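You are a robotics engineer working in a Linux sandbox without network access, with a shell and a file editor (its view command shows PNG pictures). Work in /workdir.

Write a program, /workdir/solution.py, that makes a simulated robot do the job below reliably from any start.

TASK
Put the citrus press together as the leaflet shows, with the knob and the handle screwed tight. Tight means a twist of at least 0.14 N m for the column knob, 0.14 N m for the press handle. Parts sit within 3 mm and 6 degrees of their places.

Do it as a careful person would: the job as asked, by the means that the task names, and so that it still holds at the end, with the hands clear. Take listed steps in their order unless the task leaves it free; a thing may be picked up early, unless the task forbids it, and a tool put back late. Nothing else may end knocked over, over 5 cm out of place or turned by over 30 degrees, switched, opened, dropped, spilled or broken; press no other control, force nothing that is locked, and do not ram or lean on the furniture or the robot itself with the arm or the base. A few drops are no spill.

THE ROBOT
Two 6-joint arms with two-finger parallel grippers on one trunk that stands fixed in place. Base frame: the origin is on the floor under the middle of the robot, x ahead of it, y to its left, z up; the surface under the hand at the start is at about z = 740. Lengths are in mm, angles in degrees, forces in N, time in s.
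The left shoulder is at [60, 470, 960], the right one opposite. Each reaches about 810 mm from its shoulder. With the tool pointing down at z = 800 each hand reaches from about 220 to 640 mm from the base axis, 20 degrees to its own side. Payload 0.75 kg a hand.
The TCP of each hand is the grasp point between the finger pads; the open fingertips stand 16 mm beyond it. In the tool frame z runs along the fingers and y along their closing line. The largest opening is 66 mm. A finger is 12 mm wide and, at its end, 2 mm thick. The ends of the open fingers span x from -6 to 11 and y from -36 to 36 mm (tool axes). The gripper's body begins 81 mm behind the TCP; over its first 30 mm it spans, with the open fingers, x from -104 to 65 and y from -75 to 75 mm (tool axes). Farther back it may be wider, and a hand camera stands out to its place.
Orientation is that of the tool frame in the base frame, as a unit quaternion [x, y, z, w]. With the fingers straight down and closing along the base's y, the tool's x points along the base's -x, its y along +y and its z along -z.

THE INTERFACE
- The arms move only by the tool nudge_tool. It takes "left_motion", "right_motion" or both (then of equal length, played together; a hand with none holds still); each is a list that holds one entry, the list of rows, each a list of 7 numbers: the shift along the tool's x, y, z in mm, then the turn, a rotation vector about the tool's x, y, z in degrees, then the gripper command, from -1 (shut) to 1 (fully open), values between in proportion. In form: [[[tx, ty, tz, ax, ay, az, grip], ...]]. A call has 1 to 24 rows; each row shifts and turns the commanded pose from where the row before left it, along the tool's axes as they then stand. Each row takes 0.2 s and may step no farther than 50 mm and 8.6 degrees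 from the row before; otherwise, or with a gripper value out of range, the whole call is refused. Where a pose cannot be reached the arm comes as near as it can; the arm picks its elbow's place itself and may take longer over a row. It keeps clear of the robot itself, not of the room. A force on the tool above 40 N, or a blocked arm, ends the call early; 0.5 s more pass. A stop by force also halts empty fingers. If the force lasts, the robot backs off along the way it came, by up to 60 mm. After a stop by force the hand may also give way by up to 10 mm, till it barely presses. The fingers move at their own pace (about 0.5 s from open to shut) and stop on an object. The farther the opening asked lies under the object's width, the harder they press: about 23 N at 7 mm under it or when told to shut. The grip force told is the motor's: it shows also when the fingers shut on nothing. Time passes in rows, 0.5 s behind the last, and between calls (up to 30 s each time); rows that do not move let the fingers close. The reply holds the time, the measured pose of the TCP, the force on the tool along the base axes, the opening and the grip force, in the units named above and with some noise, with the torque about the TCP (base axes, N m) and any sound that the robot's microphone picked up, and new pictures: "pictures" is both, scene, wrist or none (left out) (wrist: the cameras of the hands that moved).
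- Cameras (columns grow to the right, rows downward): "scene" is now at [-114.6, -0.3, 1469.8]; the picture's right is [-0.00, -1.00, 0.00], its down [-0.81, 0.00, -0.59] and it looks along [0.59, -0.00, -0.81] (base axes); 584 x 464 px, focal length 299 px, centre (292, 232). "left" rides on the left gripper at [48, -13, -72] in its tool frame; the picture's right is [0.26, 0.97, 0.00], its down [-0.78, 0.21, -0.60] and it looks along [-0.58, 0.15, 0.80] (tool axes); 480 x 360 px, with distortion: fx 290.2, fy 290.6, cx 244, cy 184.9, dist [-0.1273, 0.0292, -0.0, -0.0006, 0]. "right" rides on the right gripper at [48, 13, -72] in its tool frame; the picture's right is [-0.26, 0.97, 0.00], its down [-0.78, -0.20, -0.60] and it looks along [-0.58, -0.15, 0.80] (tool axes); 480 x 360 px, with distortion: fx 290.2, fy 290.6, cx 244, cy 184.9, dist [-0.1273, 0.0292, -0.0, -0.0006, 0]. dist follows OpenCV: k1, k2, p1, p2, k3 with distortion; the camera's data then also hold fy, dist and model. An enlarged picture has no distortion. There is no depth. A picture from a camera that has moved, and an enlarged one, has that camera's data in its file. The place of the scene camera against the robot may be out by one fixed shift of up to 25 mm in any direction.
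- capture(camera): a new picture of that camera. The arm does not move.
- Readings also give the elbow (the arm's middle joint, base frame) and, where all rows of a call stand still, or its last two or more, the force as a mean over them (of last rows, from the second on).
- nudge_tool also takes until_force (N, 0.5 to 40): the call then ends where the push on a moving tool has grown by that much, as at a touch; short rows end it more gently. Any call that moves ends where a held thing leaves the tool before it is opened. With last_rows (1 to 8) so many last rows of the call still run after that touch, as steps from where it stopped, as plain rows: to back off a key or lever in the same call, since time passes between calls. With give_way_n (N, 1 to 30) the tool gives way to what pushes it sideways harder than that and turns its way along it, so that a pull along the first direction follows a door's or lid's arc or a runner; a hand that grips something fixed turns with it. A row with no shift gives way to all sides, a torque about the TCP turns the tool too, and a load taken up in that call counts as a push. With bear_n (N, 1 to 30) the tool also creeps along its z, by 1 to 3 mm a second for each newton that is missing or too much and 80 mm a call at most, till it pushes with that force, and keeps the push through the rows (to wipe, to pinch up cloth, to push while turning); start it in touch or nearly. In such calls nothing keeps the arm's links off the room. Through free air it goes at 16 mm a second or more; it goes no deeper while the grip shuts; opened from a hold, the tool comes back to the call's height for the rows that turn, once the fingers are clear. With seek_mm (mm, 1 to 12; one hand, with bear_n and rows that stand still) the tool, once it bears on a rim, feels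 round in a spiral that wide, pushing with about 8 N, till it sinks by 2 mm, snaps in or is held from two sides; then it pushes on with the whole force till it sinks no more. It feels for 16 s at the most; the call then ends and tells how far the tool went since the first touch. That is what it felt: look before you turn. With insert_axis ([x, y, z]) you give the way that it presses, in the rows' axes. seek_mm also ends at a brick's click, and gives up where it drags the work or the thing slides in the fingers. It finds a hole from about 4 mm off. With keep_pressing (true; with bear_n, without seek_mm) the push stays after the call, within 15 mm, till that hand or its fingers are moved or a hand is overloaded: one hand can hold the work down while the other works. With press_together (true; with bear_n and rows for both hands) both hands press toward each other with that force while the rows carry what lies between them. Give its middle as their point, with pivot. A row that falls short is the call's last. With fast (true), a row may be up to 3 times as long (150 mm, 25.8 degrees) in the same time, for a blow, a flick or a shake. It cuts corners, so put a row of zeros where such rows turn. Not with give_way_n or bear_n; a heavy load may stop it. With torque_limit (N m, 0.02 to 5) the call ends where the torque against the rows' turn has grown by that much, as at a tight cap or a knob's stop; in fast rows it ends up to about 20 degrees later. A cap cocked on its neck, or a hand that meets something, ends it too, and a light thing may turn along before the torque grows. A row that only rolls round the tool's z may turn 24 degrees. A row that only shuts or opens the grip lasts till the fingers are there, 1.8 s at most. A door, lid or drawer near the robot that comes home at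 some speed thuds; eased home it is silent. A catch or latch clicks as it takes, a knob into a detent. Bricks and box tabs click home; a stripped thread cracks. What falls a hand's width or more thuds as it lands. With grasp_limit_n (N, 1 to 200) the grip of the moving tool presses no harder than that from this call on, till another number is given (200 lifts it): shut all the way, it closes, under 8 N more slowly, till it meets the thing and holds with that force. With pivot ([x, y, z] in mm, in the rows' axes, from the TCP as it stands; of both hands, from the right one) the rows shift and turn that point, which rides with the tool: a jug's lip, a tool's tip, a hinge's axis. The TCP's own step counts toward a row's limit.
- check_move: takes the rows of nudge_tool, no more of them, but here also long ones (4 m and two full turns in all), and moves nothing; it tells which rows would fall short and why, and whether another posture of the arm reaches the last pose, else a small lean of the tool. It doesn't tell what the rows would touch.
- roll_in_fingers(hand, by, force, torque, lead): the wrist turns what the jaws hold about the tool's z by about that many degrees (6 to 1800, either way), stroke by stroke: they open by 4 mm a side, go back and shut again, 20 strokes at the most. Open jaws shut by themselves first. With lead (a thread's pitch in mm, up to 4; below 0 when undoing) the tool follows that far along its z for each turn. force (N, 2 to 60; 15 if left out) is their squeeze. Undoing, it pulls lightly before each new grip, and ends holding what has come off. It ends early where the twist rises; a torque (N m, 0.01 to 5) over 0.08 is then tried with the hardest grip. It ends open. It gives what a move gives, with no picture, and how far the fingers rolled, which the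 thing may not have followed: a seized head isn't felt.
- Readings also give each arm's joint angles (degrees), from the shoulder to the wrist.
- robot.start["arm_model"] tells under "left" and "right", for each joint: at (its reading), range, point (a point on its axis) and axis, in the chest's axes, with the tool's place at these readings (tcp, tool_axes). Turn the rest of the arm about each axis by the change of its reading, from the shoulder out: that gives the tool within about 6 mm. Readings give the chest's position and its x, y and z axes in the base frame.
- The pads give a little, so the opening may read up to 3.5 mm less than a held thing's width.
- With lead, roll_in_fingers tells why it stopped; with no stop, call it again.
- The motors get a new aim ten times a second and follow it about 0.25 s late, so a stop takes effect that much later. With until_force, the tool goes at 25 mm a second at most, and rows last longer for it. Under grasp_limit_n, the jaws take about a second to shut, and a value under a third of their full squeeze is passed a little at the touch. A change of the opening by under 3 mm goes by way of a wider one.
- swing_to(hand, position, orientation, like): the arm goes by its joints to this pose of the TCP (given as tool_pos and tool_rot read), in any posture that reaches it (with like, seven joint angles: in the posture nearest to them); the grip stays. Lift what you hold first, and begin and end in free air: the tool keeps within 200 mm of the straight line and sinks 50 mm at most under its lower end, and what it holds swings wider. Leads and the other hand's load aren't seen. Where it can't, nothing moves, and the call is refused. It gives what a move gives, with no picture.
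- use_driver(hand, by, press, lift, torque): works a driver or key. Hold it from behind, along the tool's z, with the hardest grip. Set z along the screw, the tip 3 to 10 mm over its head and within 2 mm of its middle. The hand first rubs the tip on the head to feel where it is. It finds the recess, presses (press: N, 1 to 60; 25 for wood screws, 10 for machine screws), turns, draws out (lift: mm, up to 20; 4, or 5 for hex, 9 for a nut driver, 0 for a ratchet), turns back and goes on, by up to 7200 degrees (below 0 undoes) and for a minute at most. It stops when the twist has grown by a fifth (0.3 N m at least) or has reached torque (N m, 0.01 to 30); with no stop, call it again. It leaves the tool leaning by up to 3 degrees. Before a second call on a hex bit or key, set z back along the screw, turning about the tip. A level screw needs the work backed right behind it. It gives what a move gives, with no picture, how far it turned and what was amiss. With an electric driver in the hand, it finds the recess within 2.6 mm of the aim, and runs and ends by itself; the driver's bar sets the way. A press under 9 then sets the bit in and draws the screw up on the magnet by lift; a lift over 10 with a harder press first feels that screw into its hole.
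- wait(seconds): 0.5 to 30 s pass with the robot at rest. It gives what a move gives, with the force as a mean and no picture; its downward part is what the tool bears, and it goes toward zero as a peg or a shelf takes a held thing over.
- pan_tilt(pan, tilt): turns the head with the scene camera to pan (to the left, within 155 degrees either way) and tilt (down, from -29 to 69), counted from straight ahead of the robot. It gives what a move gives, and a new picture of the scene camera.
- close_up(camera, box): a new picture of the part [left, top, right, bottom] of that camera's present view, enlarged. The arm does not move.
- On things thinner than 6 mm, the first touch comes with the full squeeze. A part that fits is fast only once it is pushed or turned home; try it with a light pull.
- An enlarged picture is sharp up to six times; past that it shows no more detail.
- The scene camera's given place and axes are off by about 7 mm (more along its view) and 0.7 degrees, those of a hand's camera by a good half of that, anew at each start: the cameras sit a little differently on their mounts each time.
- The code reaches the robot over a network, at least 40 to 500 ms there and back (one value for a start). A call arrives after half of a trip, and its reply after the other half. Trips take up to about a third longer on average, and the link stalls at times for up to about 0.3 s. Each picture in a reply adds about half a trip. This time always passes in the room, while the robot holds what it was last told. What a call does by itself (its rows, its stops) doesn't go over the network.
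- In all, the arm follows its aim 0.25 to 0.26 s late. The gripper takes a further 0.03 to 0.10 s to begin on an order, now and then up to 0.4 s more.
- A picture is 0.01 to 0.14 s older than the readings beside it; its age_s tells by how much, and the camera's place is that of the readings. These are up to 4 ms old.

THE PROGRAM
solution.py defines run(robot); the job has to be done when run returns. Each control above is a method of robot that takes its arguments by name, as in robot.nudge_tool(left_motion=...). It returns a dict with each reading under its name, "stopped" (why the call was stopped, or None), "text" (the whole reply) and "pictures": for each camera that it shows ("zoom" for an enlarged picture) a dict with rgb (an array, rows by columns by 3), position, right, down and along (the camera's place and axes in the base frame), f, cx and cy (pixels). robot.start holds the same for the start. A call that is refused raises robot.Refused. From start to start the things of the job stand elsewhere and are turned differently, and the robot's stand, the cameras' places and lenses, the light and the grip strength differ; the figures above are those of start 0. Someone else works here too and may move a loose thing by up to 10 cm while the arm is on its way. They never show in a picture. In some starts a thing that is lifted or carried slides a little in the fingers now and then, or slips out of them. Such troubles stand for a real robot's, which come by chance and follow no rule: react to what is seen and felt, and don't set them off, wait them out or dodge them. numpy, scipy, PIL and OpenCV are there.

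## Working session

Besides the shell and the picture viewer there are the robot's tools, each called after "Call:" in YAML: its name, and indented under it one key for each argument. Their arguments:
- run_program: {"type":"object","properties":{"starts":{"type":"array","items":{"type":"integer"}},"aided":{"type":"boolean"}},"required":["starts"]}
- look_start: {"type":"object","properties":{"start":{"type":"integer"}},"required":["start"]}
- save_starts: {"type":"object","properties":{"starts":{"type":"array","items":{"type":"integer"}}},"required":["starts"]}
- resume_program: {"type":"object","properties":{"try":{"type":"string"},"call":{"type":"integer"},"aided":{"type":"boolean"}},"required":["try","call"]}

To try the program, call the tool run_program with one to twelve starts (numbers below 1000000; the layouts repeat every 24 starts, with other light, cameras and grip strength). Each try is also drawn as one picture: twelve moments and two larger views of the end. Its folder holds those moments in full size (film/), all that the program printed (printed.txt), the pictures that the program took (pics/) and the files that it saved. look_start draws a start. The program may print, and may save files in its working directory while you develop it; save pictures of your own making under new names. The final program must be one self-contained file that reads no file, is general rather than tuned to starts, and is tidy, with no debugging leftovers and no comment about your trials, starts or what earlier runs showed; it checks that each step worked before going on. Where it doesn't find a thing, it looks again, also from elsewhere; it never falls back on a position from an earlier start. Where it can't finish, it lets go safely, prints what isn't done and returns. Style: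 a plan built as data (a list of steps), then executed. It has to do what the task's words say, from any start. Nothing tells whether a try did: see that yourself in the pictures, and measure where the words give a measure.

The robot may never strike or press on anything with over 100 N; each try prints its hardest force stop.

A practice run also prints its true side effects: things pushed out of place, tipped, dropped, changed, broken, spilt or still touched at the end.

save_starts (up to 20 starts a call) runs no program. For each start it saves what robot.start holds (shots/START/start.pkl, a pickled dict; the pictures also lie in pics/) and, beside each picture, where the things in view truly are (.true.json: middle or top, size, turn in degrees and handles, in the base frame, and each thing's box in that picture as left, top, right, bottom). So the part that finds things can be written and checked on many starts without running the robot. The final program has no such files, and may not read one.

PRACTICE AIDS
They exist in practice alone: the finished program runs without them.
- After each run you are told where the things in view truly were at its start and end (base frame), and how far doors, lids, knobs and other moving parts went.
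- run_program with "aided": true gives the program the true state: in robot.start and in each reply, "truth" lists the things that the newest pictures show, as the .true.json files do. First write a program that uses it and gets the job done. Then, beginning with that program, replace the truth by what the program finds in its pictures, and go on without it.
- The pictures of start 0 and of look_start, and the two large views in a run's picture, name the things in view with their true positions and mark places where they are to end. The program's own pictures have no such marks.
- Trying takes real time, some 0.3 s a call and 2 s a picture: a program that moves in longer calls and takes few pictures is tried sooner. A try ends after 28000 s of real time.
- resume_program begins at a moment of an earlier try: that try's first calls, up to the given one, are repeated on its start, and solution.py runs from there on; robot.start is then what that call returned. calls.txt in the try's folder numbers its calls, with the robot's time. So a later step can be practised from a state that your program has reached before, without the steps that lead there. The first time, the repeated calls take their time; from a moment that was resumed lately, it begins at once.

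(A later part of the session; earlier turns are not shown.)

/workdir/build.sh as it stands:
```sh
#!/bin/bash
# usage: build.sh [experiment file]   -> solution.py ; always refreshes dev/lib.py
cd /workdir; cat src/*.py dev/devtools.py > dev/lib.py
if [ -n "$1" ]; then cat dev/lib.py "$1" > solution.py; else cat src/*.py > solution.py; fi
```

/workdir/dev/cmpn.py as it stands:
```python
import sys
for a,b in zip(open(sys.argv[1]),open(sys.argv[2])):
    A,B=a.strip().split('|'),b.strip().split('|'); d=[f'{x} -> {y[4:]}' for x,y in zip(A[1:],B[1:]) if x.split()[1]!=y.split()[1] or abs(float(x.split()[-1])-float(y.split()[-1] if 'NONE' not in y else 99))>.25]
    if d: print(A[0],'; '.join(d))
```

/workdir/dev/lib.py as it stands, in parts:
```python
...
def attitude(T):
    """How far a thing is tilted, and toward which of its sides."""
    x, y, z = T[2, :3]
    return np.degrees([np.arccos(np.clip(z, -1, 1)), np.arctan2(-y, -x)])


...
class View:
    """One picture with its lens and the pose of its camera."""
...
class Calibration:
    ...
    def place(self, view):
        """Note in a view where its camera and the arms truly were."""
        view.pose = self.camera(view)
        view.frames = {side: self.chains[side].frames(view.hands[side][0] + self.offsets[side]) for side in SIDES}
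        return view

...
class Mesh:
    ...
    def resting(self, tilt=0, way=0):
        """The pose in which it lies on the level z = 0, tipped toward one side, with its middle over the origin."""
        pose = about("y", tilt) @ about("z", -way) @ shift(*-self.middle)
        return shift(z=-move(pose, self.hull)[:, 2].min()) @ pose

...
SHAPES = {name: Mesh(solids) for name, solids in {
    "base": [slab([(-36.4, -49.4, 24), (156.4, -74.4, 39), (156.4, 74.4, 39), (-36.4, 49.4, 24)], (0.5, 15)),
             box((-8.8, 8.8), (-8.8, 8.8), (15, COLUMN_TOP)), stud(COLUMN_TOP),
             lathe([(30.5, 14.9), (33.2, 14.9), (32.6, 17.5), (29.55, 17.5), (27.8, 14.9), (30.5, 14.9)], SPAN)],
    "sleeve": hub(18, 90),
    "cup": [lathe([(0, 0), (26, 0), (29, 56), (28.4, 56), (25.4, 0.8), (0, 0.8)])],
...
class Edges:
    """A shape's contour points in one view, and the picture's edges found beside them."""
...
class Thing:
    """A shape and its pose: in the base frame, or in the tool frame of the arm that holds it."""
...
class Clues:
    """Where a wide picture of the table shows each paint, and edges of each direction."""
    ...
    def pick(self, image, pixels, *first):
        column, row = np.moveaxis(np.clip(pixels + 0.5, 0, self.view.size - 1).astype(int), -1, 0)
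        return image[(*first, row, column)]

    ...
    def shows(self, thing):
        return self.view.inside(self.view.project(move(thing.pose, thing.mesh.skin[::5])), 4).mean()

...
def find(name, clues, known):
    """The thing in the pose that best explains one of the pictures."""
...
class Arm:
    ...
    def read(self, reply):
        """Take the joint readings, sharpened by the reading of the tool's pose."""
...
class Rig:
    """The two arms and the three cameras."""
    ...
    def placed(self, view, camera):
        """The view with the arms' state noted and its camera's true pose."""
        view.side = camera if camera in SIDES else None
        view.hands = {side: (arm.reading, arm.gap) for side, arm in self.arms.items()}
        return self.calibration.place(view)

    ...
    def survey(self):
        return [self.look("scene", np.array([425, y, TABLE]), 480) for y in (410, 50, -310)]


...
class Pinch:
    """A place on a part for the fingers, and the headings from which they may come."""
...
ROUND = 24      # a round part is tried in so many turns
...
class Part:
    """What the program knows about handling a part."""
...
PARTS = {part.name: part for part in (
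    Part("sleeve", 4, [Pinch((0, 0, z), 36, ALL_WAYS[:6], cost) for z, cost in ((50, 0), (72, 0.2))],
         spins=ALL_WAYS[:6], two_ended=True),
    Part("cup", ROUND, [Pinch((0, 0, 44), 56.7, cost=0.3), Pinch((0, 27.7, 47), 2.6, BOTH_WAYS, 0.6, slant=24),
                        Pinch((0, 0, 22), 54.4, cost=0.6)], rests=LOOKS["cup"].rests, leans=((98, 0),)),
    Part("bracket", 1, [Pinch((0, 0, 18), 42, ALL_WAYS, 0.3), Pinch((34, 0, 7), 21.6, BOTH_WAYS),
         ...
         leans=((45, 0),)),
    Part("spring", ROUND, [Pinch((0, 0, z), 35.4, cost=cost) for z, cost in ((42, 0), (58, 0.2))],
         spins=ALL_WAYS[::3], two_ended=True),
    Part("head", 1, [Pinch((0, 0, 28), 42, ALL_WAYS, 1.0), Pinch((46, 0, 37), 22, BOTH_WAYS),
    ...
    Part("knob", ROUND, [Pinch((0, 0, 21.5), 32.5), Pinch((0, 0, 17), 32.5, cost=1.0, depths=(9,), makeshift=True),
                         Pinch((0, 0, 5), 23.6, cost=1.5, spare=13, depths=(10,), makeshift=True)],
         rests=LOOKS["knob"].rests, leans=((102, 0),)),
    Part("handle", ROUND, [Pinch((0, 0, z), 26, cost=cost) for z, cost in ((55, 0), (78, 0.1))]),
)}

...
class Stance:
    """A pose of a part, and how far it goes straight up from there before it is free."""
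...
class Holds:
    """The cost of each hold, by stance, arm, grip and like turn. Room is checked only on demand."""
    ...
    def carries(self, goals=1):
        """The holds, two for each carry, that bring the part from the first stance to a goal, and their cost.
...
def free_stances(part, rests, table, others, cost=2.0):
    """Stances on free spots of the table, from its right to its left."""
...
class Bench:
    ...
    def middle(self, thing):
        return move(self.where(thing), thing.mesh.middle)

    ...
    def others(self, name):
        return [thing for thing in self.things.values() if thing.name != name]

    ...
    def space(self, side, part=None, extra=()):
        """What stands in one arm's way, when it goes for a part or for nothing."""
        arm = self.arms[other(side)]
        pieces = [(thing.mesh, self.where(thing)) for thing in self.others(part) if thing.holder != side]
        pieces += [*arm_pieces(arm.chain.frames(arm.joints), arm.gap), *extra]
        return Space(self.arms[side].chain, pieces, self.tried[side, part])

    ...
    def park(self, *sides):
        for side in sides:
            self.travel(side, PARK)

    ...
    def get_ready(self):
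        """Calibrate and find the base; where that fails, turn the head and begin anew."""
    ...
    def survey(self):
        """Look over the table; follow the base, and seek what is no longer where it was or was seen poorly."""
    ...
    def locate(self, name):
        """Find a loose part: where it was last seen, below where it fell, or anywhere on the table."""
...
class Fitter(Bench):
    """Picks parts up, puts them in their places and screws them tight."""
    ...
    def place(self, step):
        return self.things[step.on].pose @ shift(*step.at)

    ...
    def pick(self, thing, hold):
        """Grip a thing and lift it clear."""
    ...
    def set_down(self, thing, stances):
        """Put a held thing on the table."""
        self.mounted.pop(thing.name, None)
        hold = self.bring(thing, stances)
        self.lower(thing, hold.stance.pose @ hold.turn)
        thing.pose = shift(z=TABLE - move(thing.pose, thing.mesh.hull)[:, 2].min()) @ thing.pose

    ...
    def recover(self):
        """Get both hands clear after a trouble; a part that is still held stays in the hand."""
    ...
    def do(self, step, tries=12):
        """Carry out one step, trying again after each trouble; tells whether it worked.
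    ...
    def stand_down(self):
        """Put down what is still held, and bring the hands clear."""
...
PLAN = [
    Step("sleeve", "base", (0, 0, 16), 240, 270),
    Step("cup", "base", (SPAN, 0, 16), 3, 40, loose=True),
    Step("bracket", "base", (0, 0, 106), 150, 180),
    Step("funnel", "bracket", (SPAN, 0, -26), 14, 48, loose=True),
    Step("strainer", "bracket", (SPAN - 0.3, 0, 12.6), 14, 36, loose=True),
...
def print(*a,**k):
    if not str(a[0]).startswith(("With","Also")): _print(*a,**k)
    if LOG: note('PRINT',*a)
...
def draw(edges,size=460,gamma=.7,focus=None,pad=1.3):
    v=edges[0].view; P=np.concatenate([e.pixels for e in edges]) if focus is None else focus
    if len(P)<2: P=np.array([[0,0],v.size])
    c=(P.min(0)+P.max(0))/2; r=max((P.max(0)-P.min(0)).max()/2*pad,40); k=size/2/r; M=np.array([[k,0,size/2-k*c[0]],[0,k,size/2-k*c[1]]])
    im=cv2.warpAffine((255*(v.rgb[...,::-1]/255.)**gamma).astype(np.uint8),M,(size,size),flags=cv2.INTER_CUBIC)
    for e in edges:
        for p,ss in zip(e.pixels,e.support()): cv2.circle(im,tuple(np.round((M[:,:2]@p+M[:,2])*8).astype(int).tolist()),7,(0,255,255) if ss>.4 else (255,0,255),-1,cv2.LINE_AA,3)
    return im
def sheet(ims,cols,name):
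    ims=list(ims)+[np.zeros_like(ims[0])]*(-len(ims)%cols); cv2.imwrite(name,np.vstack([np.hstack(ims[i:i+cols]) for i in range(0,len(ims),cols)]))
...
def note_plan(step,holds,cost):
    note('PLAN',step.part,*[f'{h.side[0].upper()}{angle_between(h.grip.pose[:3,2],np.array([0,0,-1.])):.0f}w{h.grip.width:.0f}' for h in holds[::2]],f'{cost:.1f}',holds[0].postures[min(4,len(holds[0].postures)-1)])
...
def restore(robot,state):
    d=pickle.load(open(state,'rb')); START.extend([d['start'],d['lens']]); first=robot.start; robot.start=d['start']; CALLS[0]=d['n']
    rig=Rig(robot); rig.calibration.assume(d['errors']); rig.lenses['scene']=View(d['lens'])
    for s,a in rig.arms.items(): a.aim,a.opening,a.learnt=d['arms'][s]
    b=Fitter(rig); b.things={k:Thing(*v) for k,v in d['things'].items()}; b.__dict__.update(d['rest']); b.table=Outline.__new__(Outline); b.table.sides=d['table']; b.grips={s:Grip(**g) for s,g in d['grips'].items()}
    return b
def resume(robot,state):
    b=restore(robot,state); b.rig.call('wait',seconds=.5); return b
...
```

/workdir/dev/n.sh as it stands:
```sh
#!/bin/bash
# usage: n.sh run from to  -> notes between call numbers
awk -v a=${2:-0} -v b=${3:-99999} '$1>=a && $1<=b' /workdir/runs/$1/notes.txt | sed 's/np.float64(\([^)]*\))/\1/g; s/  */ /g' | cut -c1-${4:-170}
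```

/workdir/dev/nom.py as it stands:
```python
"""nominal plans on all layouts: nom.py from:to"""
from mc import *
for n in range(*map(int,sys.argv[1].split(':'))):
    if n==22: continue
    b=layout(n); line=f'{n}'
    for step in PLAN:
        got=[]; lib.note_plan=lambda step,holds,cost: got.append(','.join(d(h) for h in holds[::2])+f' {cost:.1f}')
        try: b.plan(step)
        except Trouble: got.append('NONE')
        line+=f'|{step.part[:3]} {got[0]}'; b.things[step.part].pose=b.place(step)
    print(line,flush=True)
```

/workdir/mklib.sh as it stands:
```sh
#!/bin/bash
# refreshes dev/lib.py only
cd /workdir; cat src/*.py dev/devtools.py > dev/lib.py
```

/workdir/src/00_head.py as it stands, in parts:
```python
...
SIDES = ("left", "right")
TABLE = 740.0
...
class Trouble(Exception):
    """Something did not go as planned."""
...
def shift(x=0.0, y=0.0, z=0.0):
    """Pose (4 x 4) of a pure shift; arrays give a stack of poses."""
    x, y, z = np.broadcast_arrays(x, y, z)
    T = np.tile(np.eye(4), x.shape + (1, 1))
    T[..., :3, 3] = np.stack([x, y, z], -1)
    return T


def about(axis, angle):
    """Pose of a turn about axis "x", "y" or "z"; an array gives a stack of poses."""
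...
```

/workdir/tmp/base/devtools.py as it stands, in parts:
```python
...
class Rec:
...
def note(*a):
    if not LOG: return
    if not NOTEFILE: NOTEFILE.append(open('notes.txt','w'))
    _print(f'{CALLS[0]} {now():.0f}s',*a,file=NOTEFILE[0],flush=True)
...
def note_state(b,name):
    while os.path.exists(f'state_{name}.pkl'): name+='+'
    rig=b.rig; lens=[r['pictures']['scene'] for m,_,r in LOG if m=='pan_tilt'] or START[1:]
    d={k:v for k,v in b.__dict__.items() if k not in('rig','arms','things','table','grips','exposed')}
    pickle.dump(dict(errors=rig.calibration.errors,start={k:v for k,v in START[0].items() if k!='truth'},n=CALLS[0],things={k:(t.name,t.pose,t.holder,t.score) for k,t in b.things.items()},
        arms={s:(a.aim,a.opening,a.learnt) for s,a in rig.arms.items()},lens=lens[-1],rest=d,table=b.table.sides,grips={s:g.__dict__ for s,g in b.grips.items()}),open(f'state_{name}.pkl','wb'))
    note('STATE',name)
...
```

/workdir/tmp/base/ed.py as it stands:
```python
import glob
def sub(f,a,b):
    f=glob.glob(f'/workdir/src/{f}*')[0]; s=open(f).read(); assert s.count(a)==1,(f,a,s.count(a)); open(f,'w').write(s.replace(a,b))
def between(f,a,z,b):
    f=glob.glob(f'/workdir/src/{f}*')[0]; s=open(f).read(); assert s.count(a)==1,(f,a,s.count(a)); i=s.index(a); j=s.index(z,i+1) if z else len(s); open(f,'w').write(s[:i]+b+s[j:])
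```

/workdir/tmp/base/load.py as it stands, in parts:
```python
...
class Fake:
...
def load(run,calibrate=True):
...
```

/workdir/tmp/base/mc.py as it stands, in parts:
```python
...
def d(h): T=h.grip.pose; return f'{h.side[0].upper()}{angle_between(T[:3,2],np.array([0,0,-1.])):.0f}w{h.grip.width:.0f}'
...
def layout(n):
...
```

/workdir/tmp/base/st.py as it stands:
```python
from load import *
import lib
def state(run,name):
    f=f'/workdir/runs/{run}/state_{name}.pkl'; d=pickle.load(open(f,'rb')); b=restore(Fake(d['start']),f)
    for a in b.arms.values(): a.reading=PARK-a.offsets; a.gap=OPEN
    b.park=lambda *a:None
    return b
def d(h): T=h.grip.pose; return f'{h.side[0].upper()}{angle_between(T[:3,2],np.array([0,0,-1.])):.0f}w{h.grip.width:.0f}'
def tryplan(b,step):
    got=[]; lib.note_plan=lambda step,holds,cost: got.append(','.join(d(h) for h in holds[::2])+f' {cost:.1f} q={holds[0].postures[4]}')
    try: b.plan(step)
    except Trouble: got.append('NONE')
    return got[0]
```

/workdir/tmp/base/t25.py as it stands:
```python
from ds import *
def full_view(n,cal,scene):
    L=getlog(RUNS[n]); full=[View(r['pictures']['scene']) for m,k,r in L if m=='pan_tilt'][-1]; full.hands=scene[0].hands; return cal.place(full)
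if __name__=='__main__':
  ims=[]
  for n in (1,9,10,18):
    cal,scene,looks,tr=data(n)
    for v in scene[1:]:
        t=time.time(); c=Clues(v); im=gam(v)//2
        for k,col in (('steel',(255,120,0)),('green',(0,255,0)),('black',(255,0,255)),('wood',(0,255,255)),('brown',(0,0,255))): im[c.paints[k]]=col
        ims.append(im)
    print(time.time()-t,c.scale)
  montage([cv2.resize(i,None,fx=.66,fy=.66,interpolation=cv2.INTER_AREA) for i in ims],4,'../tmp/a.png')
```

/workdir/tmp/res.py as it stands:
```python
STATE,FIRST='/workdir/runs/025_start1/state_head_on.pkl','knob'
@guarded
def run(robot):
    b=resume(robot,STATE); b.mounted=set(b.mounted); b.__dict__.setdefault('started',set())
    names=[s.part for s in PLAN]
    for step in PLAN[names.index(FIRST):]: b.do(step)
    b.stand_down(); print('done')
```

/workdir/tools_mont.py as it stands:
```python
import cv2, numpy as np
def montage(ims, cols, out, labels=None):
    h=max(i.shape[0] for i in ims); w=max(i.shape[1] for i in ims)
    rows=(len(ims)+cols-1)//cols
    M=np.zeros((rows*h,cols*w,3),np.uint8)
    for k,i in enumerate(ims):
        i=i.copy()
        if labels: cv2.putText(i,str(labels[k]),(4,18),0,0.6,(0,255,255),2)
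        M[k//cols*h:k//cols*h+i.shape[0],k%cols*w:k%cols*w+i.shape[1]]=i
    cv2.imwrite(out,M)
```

```bash
cd /workdir/dev && python3 - <<'E'
from ed import *
sub('55','''    Part("spring", ROUND, [Pinch((0, 0, z), 35.4, cost=cost) for z, cost in ((42, 0), (58, 0.2))],
''','''    Part("spring", ROUND, [Pinch((0, 0, 42), 35.4), Pinch((0, 0, 58), 35.4, cost=0.2),
                           Pinch((0, 0, 62), 35.4, cost=3.0, spare=5, depths=(2, 12), makeshift=True)],
''')
sub('55','''                         Pinch((0, 0, 5), 23.6, cost=1.5, spare=13, depths=(10,), makeshift=True)],
''','''                         Pinch((0, 0, 5), 23.6, cost=1.5, spare=13, depths=(10,), makeshift=True),
                         Pinch((0, 0, 14.3), 28.7, cost=4.0, spare=7, depths=(6, 10), bank=90, makeshift=True)],
''')
sub('55','''    Part("handle", ROUND, [Pinch((0, 0, z), 26, cost=cost) for z, cost in ((55, 0), (78, 0.1))]),
''','''    Part("handle", ROUND, [Pinch((0, 0, 55), 26), Pinch((0, 0, 78), 26, cost=0.1),
                           Pinch((0, 0, 7), 17.9, cost=3.0, depths=(10,), makeshift=True)]),
''')
E
../mklib.sh; grep -l "resume(" *.py | head; cat r2.py; grep STATE ../runs/036_start45/notes.txt ../runs/036_start39/notes.txt ../runs/036_start42/notes.txt | cut -d/ -f3-; export OMP_NUM_THREADS=1 OPENBLAS_NUM_THREADS=1
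cat > v2.py <<'E'
from st import *
b=state('036_start39','failed'); b.things['head']=Thing('head',shift(446,466,TABLE)@about('z',-24-90)@SHAPES['head'].resting(173.6,180))
for yaw in range(0,360,45):
    b.things['head'].pose=shift(446,466,TABLE)@about('z',yaw)@SHAPES['head'].resting(173.6,180); t=time.time(); print(yaw,tryplan(b,PLAN[6]),round(time.time()-t),flush=True)
E
(python3 v2.py > ../tmp/b.txt & python3 nom.py 0:24 > ../tmp/nom_new2.txt; wait); cat ../tmp/b.txt; python3 cmpn.py ../tmp/nom_new.txt ../tmp/nom_new2.txt
```

```text
devtools.py
exp12.py
exp13.py
exp14.py
lib.py
res.py
from r1 import *
b=bench('025_start14','c103'); b.park=lambda *a:None
h,_=b.plan(PLAN[0]); sp=b.space(h.side); q=h.postures[0]; a=b.arms[h.side]; print(a.chain.limits, a.gap)
for d in range(0,-40,-4): 
    p=q+[0,d,0,0,0,0]; print(p,np.array(sp.room(p,56,None,40)),strain(a.chain,p),a.chain.tool(p)[:3,3])
try: print(sp.route(a.joints,q,56))
except Trouble as e: print(e)
036_start45/notes.txt:98 186s STATE start
036_start45/notes.txt:168 319s STATE sleeve_on
036_start45/notes.txt:238 427s STATE cup_on
036_start45/notes.txt:307 550s STATE cup_on+
036_start45/notes.txt:394 676s STATE bracket_on
036_start45/notes.txt:464 786s STATE funnel_on
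036_start45/notes.txt:536 900s STATE strainer_on
036_start45/notes.txt:608 1018s STATE spring_on
036_start45/notes.txt:693 1128s STATE head_on
036_start45/notes.txt:762 1230s STATE knob_on
036_start45/notes.txt:762 1230s STATE knob_tight
036_start45/notes.txt:865 1389s STATE failed
036_start39/notes.txt:98 180s STATE start
036_start39/notes.txt:373 486s STATE sleeve_on
036_start39/notes.txt:443 590s STATE cup_on
036_start39/notes.txt:531 722s STATE cup_on+
036_start39/notes.txt:598 819s STATE bracket_on
036_start39/notes.txt:671 925s STATE funnel_on
036_start39/notes.txt:754 1046s STATE funnel_on+
036_start39/notes.txt:843 1196s STATE funnel_on++
036_start39/notes.txt:982 1444s STATE strainer_on
036_start39/notes.txt:1084 1620s STATE strainer_on+
036_start39/notes.txt:1176 1787s STATE spring_on
036_start39/notes.txt:1534 2455s STATE failed
036_start42/notes.txt:98 188s STATE start
036_start42/notes.txt:163 319s STATE sleeve_on
036_start42/notes.txt:232 431s STATE cup_on
036_start42/notes.txt:325 610s STATE cup_on+
036_start42/notes.txt:458 846s STATE cup_on++
036_start42/notes.txt:522 949s STATE bracket_on
036_start42/notes.txt:588 1062s STATE funnel_on
036_start42/notes.txt:679 1192s STATE strainer_on
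036_start42/notes.txt:745 1300s STATE spring_on
036_start42/notes.txt:848 1452s STATE head_on
036_start42/notes.txt:972 1677s STATE failed
0 L150w42,L108w42 12.5 q=[ -6.52  31.41 108.66  13.49  62.53  14.07] 7
45 L120w42 8.3 q=[-20.7   33.49 136.7  -83.34 -56.52   4.49] 1
90 L120w42 8.2 q=[  8.25  32.4  145.8   -3.04 -56.35  -7.26] 1
135 L120w42 8.3 q=[ 26.54  36.42 125.57  72.28 -51.03 -27.92] 1
180 L120w42 8.3 q=[ 22.88  47.87  94.4  -61.34  72.28 133.32] 1
225 L126w42 11.5 q=[ 10.73  57.92  68.27 -34.2   95.97 -42.68] 1
270 L180w42,L108w42 13.7 q=[ -10.54   29.    110.98    9.08   41.88 -152.38] 9
315 L144w42,L108w42 12.4 q=[-6.08 40.18 93.8   0.39 78.11 -7.66] 9
```

```bash
cd /workdir && cat dev/res.py dev/res.sh; tail -3 runs/036_start39/calls.txt; sed -n '1,3p;760,764p' runs/036_start45/calls.txt | cut -c1-150
```

```text
STATE,FIRST='STATEFILE','FIRSTPART'
@guarded
def run(robot):
    b=resume(robot,STATE); pass
    names=[s.part for s in PLAN]
    for step in PLAN[names.index(FIRST):]: b.do(step)
    b.stand_down(); print('done')
#!/bin/bash
# usage: res.sh run state firstpart
cd /workdir; sed "s#STATEFILE#/workdir/runs/$1/state_$2.pkl#; s#FIRSTPART#$3#" dev/res.py > tmp/res.py; ./build.sh tmp/res.py; grep "STATE $2" runs/$1/notes.txt
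1532 2453.6 s nudge_tool
1533 2454.7 s wait
1534 2454.9 s close_up
1 2.5 s swing_to
2 4.7 s swing_to
3 5.9 s pan_tilt
760 1230.4 s wait
761 1230.6 s close_up
762 1230.9 s close_up
763 1236.1 s nudge_tool
764 1237.0 s swing_to
```

```bash
cd /workdir && cat > dev/res2.py <<'E'
CASES={1231:('036_start45','knob_on','handle'),1389:('036_start45','failed','handle'),2455:('036_start39','failed','head'),1300:('036_start42','spring_on','head')}
@guarded
def run(robot):
    run_,st,first=CASES[min(CASES,key=lambda t:abs(t-robot.start['t']))]
    b=resume(robot,f'/workdir/runs/{run_}/state_{st}.pkl'); Fitter.screw=lambda self,step: None
    step={s.part:s for s in PLAN}
    if st=='knob_on': b.mounted['knob']=b.mounted['knob']@shift(z=7)
    print(first,b.do(step[first]))
    if run_=='036_start39':
        b.survey(); b.locate('knob'); take,_=b.plan(step['knob']); th=b.things['knob']; b.pick(th,take)
        b.set_down(th,free_stances(PARTS['knob'],[(73,0)],b.table,b.others('knob')))
        keep=Fitter.plan
        def plan(self,s):
            for g in PARTS['knob'].grips:
                if g.width==28.7: g.cost-=9
            Fitter.plan=keep; part=PARTS['knob']; self.park(*SIDES); spaces={side:self.space(side,'knob') for side in SIDES}
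            rests=free_stances(part,part.rests[1:2],self.table,self.others('knob'))
            holds,cost=Holds(part,part.grips,[Stance(self.things['knob'].pose),*rests],spaces).carries(len(rests)); note_plan(s,holds,cost)
            for g in PARTS['knob'].grips:
                if g.width==28.7: g.cost+=9
            return holds[0],holds[1].stance
        Fitter.plan=plan
        print('knob',b.do(step['knob']))
    b.stand_down(); print('done')
E
./build.sh dev/res2.py
```

```text
(no output)
```

Call:
resume_program:
  try: "036_start45"
  call: 762
  aided: true

```text
start 45: the program ran to its end; ended at 1438 s after 123 calls; force stops 0; side effects: none; picture: runs/037_start45/film.png
truly, at the start (base frame, mm): press base middle [463.0, 70.0, 874.0], turned -89.0 degrees; juice cup middle [298.0, -20.0, 768.0], turned 176.0 degrees; spacer sleeve middle [403.0, -83.0, 785.0], turned -129.0 degrees; ring bracket middle [464.0, 236.0, 754.0], turned 74.0 degrees; juice funnel middle [378.0, -297.0, 766.0], turned 132.0 degrees; strainer cone middle [511.0, -73.0, 761.0], turned 120.0 degrees; coil spring middle [292.0, 67.0, 777.0], turned 20.0 degrees; press head middle [472.0, 428.0, 768.0], turned 9.0 degrees; column knob middle [531.0, -282.0, 766.0], turned 55.0 degrees; press handle middle [544.0, -360.0, 789.0], turned 25.0 degrees; drying ring middle [353.0, -180.0, 760.0], turned 90.0 degrees; peg board middle [510.0, -224.0, 751.0], turned -92.0 degrees; leaflet middle [677.0, -190.0, 873.0], turned -90.0 degrees
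truly, at the end (base frame, mm): press base middle [463.0, 70.0, 874.0], turned -89.0 degrees; juice cup middle [429.0, 70.0, 784.0], turned -148.0 degrees; spacer sleeve middle [524.0, 72.0, 801.0], turned -88.0 degrees; ring bracket middle [463.0, 70.0, 859.0], turned -89.0 degrees; juice funnel middle [429.0, 69.0, 844.0], turned 15.0 degrees; strainer cone middle [428.0, 69.0, 878.0], turned -164.0 degrees; coil spring middle [524.0, 72.0, 912.0], turned 39.0 degrees; press head middle [467.0, 71.0, 977.0], turned -89.0 degrees; column knob middle [524.0, 72.0, 1018.0], turned 79.0 degrees; press handle middle [438.0, 70.0, 1047.0], turned 53.0 degrees; yellow bitters bottle middle [273.0, -810.0, 807.0], turned 7.0 degrees; green bitters bottle middle [363.0, -810.0, 807.0], turned -6.0 degrees
handle True
done
```

```bash
cd /workdir && dev/n.sh 037_start45 0 2000 150 | head -50; tail -22 solution.py | head -5
```

```text
772 1247s base 0.62 [-0.1 0. 0.1 0. 0. -0. ]
772 1247s survey leaf69 base74 peg 79 dryi92 hand84 missing [] cpu 2 real 1489
778 1257s refit handle [90] like 83/84
780 1263s PLAN handle R66w26 0.0 [ 11.5 36.3 127.2 -4.6 -49.6 1.4]
788 1274s refit handle [81] like 75/85
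788 1274s approach moved [-0.4 0. -0.2]
795 1288s at grip [ 0.3 -0.1 -0. 0.1 0. 0.1]
796 1289s gap 23.6 26
797 1291s slide [ 0.1 -0.3 -0.5]
798 1293s slide [ 0.6 -1.1 -1.3]
802 1296s refit handle [20] like 11/8
802 1296s refit handle [24, 11, 12, 27, 31, 17, 27, 25, 20] like 24/12
802 1296s refit handle [31, 11, 11, 14, 13, 7, 7, 7, 6, 8, 12, 15, 15, 18, 15, 20, 19, 19, 17, 9, 16, 15, 20, 15, 16, 14, 14, 26, 17, 21, 20, 24, 21, 
802 1296s in hand [ 26.1 -0.4 4.5 1.6 -28.1 -0.1]
809 1319s PRINT With the handle: the handle slid in the fingers.
809 1319s trace pick < fit_part < do
820 1332s base 0.63 [-0. -0. 0.1 0. 0. 0. ]
820 1332s survey leaf69 base74 peg 79 dryi92 hand84 missing [] cpu 11 real 1602
826 1343s refit handle [89] like 82/79
828 1349s PLAN handle R66w26 0.0 [ 19.7 36.9 125.3 23.3 -49.6 -7.7]
836 1360s refit handle [83] like 81/79
836 1360s approach moved [-0.3 0. -0.4]
842 1372s at grip [-0.5 1.6 0.7 -0.4 -0.3 -0.2]
843 1374s gap 22.9 26
844 1376s slide [-0.6 -1. 0.3]
845 1378s slide [-0.9 0.1 -0.9]
849 1380s refit handle [68] like 63/58
849 1380s in hand [ 0.2 0.9 0.1 1.6 0.2 -0.9]
849 1380s bring [ 63.1 28.8 72. -61.6 31. 72.4] [ 63. 28. 68.6 -55.8 33.2 65.6]
856 1397s refit handle [55] like 50/43
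856 1397s in hand [-0.6 -0.5 1.1 -0.5 -3. -1.1]
863 1405s sight handle [-0.7 -0.3 29.3 0.2 -0.5 0. ] moved [ 0.5 0.1 -1.1 3.7] [ 0.6 -0.3 -0.1 0.4] like 30/21/38 31/37/33
868 1409s sight handle [ 1.6 -0.3 18.5 0.2 -0.4 -0. ] moved [ 0.3 0.1 -0.5 0.3] [-0.3 -0.2 -0.1 0.3] like 49/54/34 30/47/27
869 1412s aim [ 0.2 -0.5 -1.4]
870 1414s entry [-0.1 0.5 1.8]
874 1415s sight handle [ 0.1 0.2 5. -0. -0.1 0. ] moved [ 0.2 0.1 -0.2 2.9] [ 0. 0.4 -0.1 0.3] like 56/62/33 36/55/38
880 1422s sight handle [ 0. -0.3 5.2 -0.4 0.1 0. ] moved [-0. -0.1 0.3 0.9] [-0.1 -0.3 0. 0.2] like 60/73 50/57
880 1422s STATE handle_on
880 1422s STATE handle_tight
880 1422s PRINT handle True
885 1438s PRINT done
885 1438s END cpu 20 real 1765 rss 296
def run(robot):
    run_,st,first=CASES[min(CASES,key=lambda t:abs(t-robot.start['t']))]
    b=resume(robot,f'/workdir/runs/{run_}/state_{st}.pkl'); Fitter.screw=lambda self,step: None
    step={s.part:s for s in PLAN}
    if st=='knob_on': b.mounted['knob']=b.mounted['knob']@shift(z=7)
```

```bash
cd /workdir && cat > dev/stress4.py <<'E'
LAY={'spring':((90,0),lambda g:g.makeshift),'head':((173.6,180),lambda g:False),'knob':((73,0),lambda g:g.width==28.7),'handle':((89,0),lambda g:g.makeshift)}
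def lay(b,step):
    part=PARTS[step.part]; b.survey(); b.locate(step.part); thing=b.things[step.part]; b.park(*SIDES)
    spaces={side:b.space(side,step.part) for side in SIDES}; goals=free_stances(part,[LAY[step.part][0]],b.table,b.others(step.part))
    holds,cost=Holds(part,part.grips,[Stance(thing.pose),*goals],spaces).carries(len(goals))
    if holds is None: raise Trouble('cannot lay it')
    note('LAY',step.part); note_plan(step,holds,cost)
    b.pick(thing,holds[0]); b.set_down(thing,[holds[1].stance]); del b.things[step.part]; b.tried.clear(); note('LAID',step.part)
def forcing(b,step):
    special=[g for g in PARTS[step.part].grips if LAY[step.part][1](g)]; rest=[g for g in PARTS[step.part].grips if not LAY[step.part][1](g)]
    def plan(s):
        del b.plan; part=PARTS[s.part]; every=part.grips; init=Holds.__init__
        def only(self,*a):
            init(self,*a); self.cost[0][:,[not LAY[s.part][1](g) for g in every]]=np.inf
        Holds.__init__=only
        try: return b.plan(s)
        finally: Holds.__init__=init
    if special: b.plan=plan
def run(robot):
    rec=Rec(robot); START.append(robot.start); b=Fitter(Rig(rec)); Fitter.screw=lambda self,step: None
    try:
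        b.get_ready(); note_state(b,'start')
        for step in PLAN:
            if time.time()-T0>4500: raise RuntimeError('time is up')
            if step.part=='handle': b.mounted['knob']=b.mounted['knob']@shift(z=7)
            if step.part in LAY:
                try: lay(b,step); forcing(b,step)
                except Trouble as e: note('PRINT not laid',e); b.recover()
            if not b.do(step): break
            b.__dict__.pop('plan',None)
        b.stand_down()
    except RuntimeError as e: print('Giving up:',e); b.__dict__.pop('plan',None); note_state(b,'failed')
    except Exception: note(traceback.format_exc()); print(traceback.format_exc()[-200:])
    print('Not done:',[step.part for step in PLAN if step.part not in b.done])
    note(f'END cpu {time.process_time():.0f} real {time.time()-T0:.0f}')
E
sed -i "s/if k not in('rig','arms','things','table','grips','exposed')/if k not in('rig','arms','things','table','grips','exposed','plan')/" dev/devtools.py
./build.sh dev/stress4.py; cd dev; export OMP_NUM_THREADS=1 OPENBLAS_NUM_THREADS=1; cat > v3.py <<'E'
from mc import *
exec(open('stress4.py').read())
for n in map(int,sys.argv[1:]):
  for k in (5,6,7,8):
    b=layout(n); step=PLAN[k]
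    for s in PLAN[:k]: b.things[s.part].pose=b.place(s)
    got=[]; lib.note_plan=note_plan=lambda step,holds,cost: got.append(','.join(d(h) for h in holds[::2])+f' {cost:.1f}')
    b.survey=lambda:None; b.locate=lambda n:None; b.pick=lambda *a:None; put=[]; b.set_down=lambda th,st: put.append(st[0].pose); t=time.time()
    try:
        lay(b,step); b.things[step.part]=Thing(step.part,put[0]); forcing(b,step); b.plan(step)
    except Trouble as e: got.append(str(e))
    print(n,step.part,got,round(time.time()-t),flush=True)
E
(timeout 200 python3 v3.py 0 4 > ../tmp/a.txt 2>&1 & timeout 200 python3 v3.py 9 13 > ../tmp/b.txt 2>&1; wait); cat ../tmp/a.txt ../tmp/b.txt; rm -f ../tmp/inhand.pkl; df -h /workdir | tail -1
```

```text
0 spring ['L42w35 2.4', 'L42w35,L60w35 5.5'] 4
0 head ['cannot lay it'] 1
0 knob ['R42w32 2.0', 'R90w29,R72w32 8.9'] 10
0 handle ['R72w26 2.2', 'R78w18 9.2'] 2
4 spring ['L48w35 2.2', 'L42w35,L54w35 5.4'] 4
4 head ['cannot lay it'] 0
4 knob ['R30w32 1.9', 'R90w29,R84w32 8.9'] 16
4 handle ['R66w26 2.3', 'R78w18 9.3'] 2
9 spring ['L48w35 1.9', 'L48w35,L36w35 5.4'] 4
9 head ['cannot lay it'] 1
9 knob ['R24w32 1.8', 'R90w29,L54w32 9.1'] 9
9 handle ['R66w26 2.3', 'R72w18 9.3'] 3
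13 spring ['L48w35 1.9', 'L60w35,L54w35 5.6'] 4
13 head ['cannot lay it'] 0
13 knob ['R78w32 2.4', 'R90w29,R108w32 9.1'] 12
13 handle ['R72w26 2.2', 'R72w18 9.3'] 2
/dev/vda        252G  9.3G   72G  12% /
```

```bash
cd /workdir && python3 - <<'E'
s=open('dev/stress4.py').read()
a=s.index('def lay'); z=s.index('def forcing')
s=s[:a]+'''def lay(b,step):
    for _ in range(3):
        part=PARTS[step.part]; b.survey(); b.locate(step.part); thing=b.things[step.part]; b.park(*SIDES)
        spaces={side:b.space(side,step.part) for side in SIDES}; goals=free_stances(part,[LAY[step.part][0]],b.table,b.others(step.part))
        between=free_stances(part,part.rests[1:],b.table,b.others(step.part)) if step.part=='head' else []
        holds,cost=Holds(part,part.grips,[Stance(thing.pose),*goals,*between],spaces).carries(len(goals))
        if holds is None: raise Trouble('cannot lay it')
        note('LAY',step.part); note_plan(step,holds,cost)
        b.pick(thing,holds[0]); b.set_down(thing,[holds[1].stance]); b.tried.clear()
        if len(holds)==2: del b.things[step.part]; note('LAID',step.part); return
'''+s[z:]
open('dev/stress4.py','w').write(s)
E
./build.sh dev/stress4.py; cd dev; export OMP_NUM_THREADS=1 OPENBLAS_NUM_THREADS=1; sed -i 's/for k in (5,6,7,8)/for k in (6,)/; s/b.set_down=lambda th,st: put.append(st\[0\].pose)/b.set_down=lambda th,st: (put.insert(0,st[0].pose),setattr(th,"pose",st[0].pose))/' v3.py
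(timeout 200 python3 v3.py 0 4 2 > ../tmp/a.txt 2>&1 & timeout 200 python3 v3.py 9 13 20 > ../tmp/b.txt 2>&1; wait); cat ../tmp/a.txt ../tmp/b.txt
```

```text
0 head ['cannot lay it'] 3
4 head ['cannot lay it'] 1
2 head ['cannot lay it'] 1
9 head ['cannot lay it'] 3
13 head ['cannot lay it'] 1
20 head ['cannot lay it'] 1
```

```bash
cd /workdir && sed -i "s/'head':((173.6,180),lambda g:False),//" dev/stress4.py && ./build.sh dev/stress4.py && cd dev && export OMP_NUM_THREADS=1 OPENBLAS_NUM_THREADS=1; cat > v4.py <<'E'
from load import *
import lib
run='036_start39'; f=open(f'/workdir/runs/{run}/log.stream','rb'); i=-1; b=None; V={}
while i<1304:
    n,k,r=pickle.load(f); i+=1
    if b is None: b=restore(Fake(r),f'/workdir/runs/{run}/state_failed.pkl'); rig=b.rig
    if 'left_tool_pos' in r:
        for a in rig.arms.values(): a.read(r)
    if 1234<i:
        for cam,p in r.get('pictures',{}).items(): V[i]=rig.placed(View(p),k['camera'])
print([(i,v.side) for i,v in V.items()])
ims=[]
for ids in ([1239,1240,1241],[1303]):
    t=time.time(); clues=[Clues(V[i],b.table) for i in ids]; th=find('head',clues,b.others('head')); print(th.score,b.middle(th),attitude(th.pose),time.time()-t)
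    v=max(clues,key=lambda c:c.shows(th)).view; ims.append(draw([Edges(v,v.pose,th.mesh,th.pose,[],2,400)],500))
sheet(ims,2,'../tmp/a.png')
E
python3 v4.py
```

```text
[(1239, None), (1240, None), (1241, None), (1242, None), (1247, 'left'), (1255, 'right'), (1261, 'right'), (1266, 'right'), (1271, 'right'), (1278, 'left'), (1283, 'left'), (1291, 'right'), (1296, 'right'), (1303, 'left')]
0.7560461960402468 [448.89 466.49 764.93] [173.77 169.64] 3.5615131855010986
0.6664576760065645 [448.9  466.42 764.88] [173.68 170.73] 3.327923059463501
```

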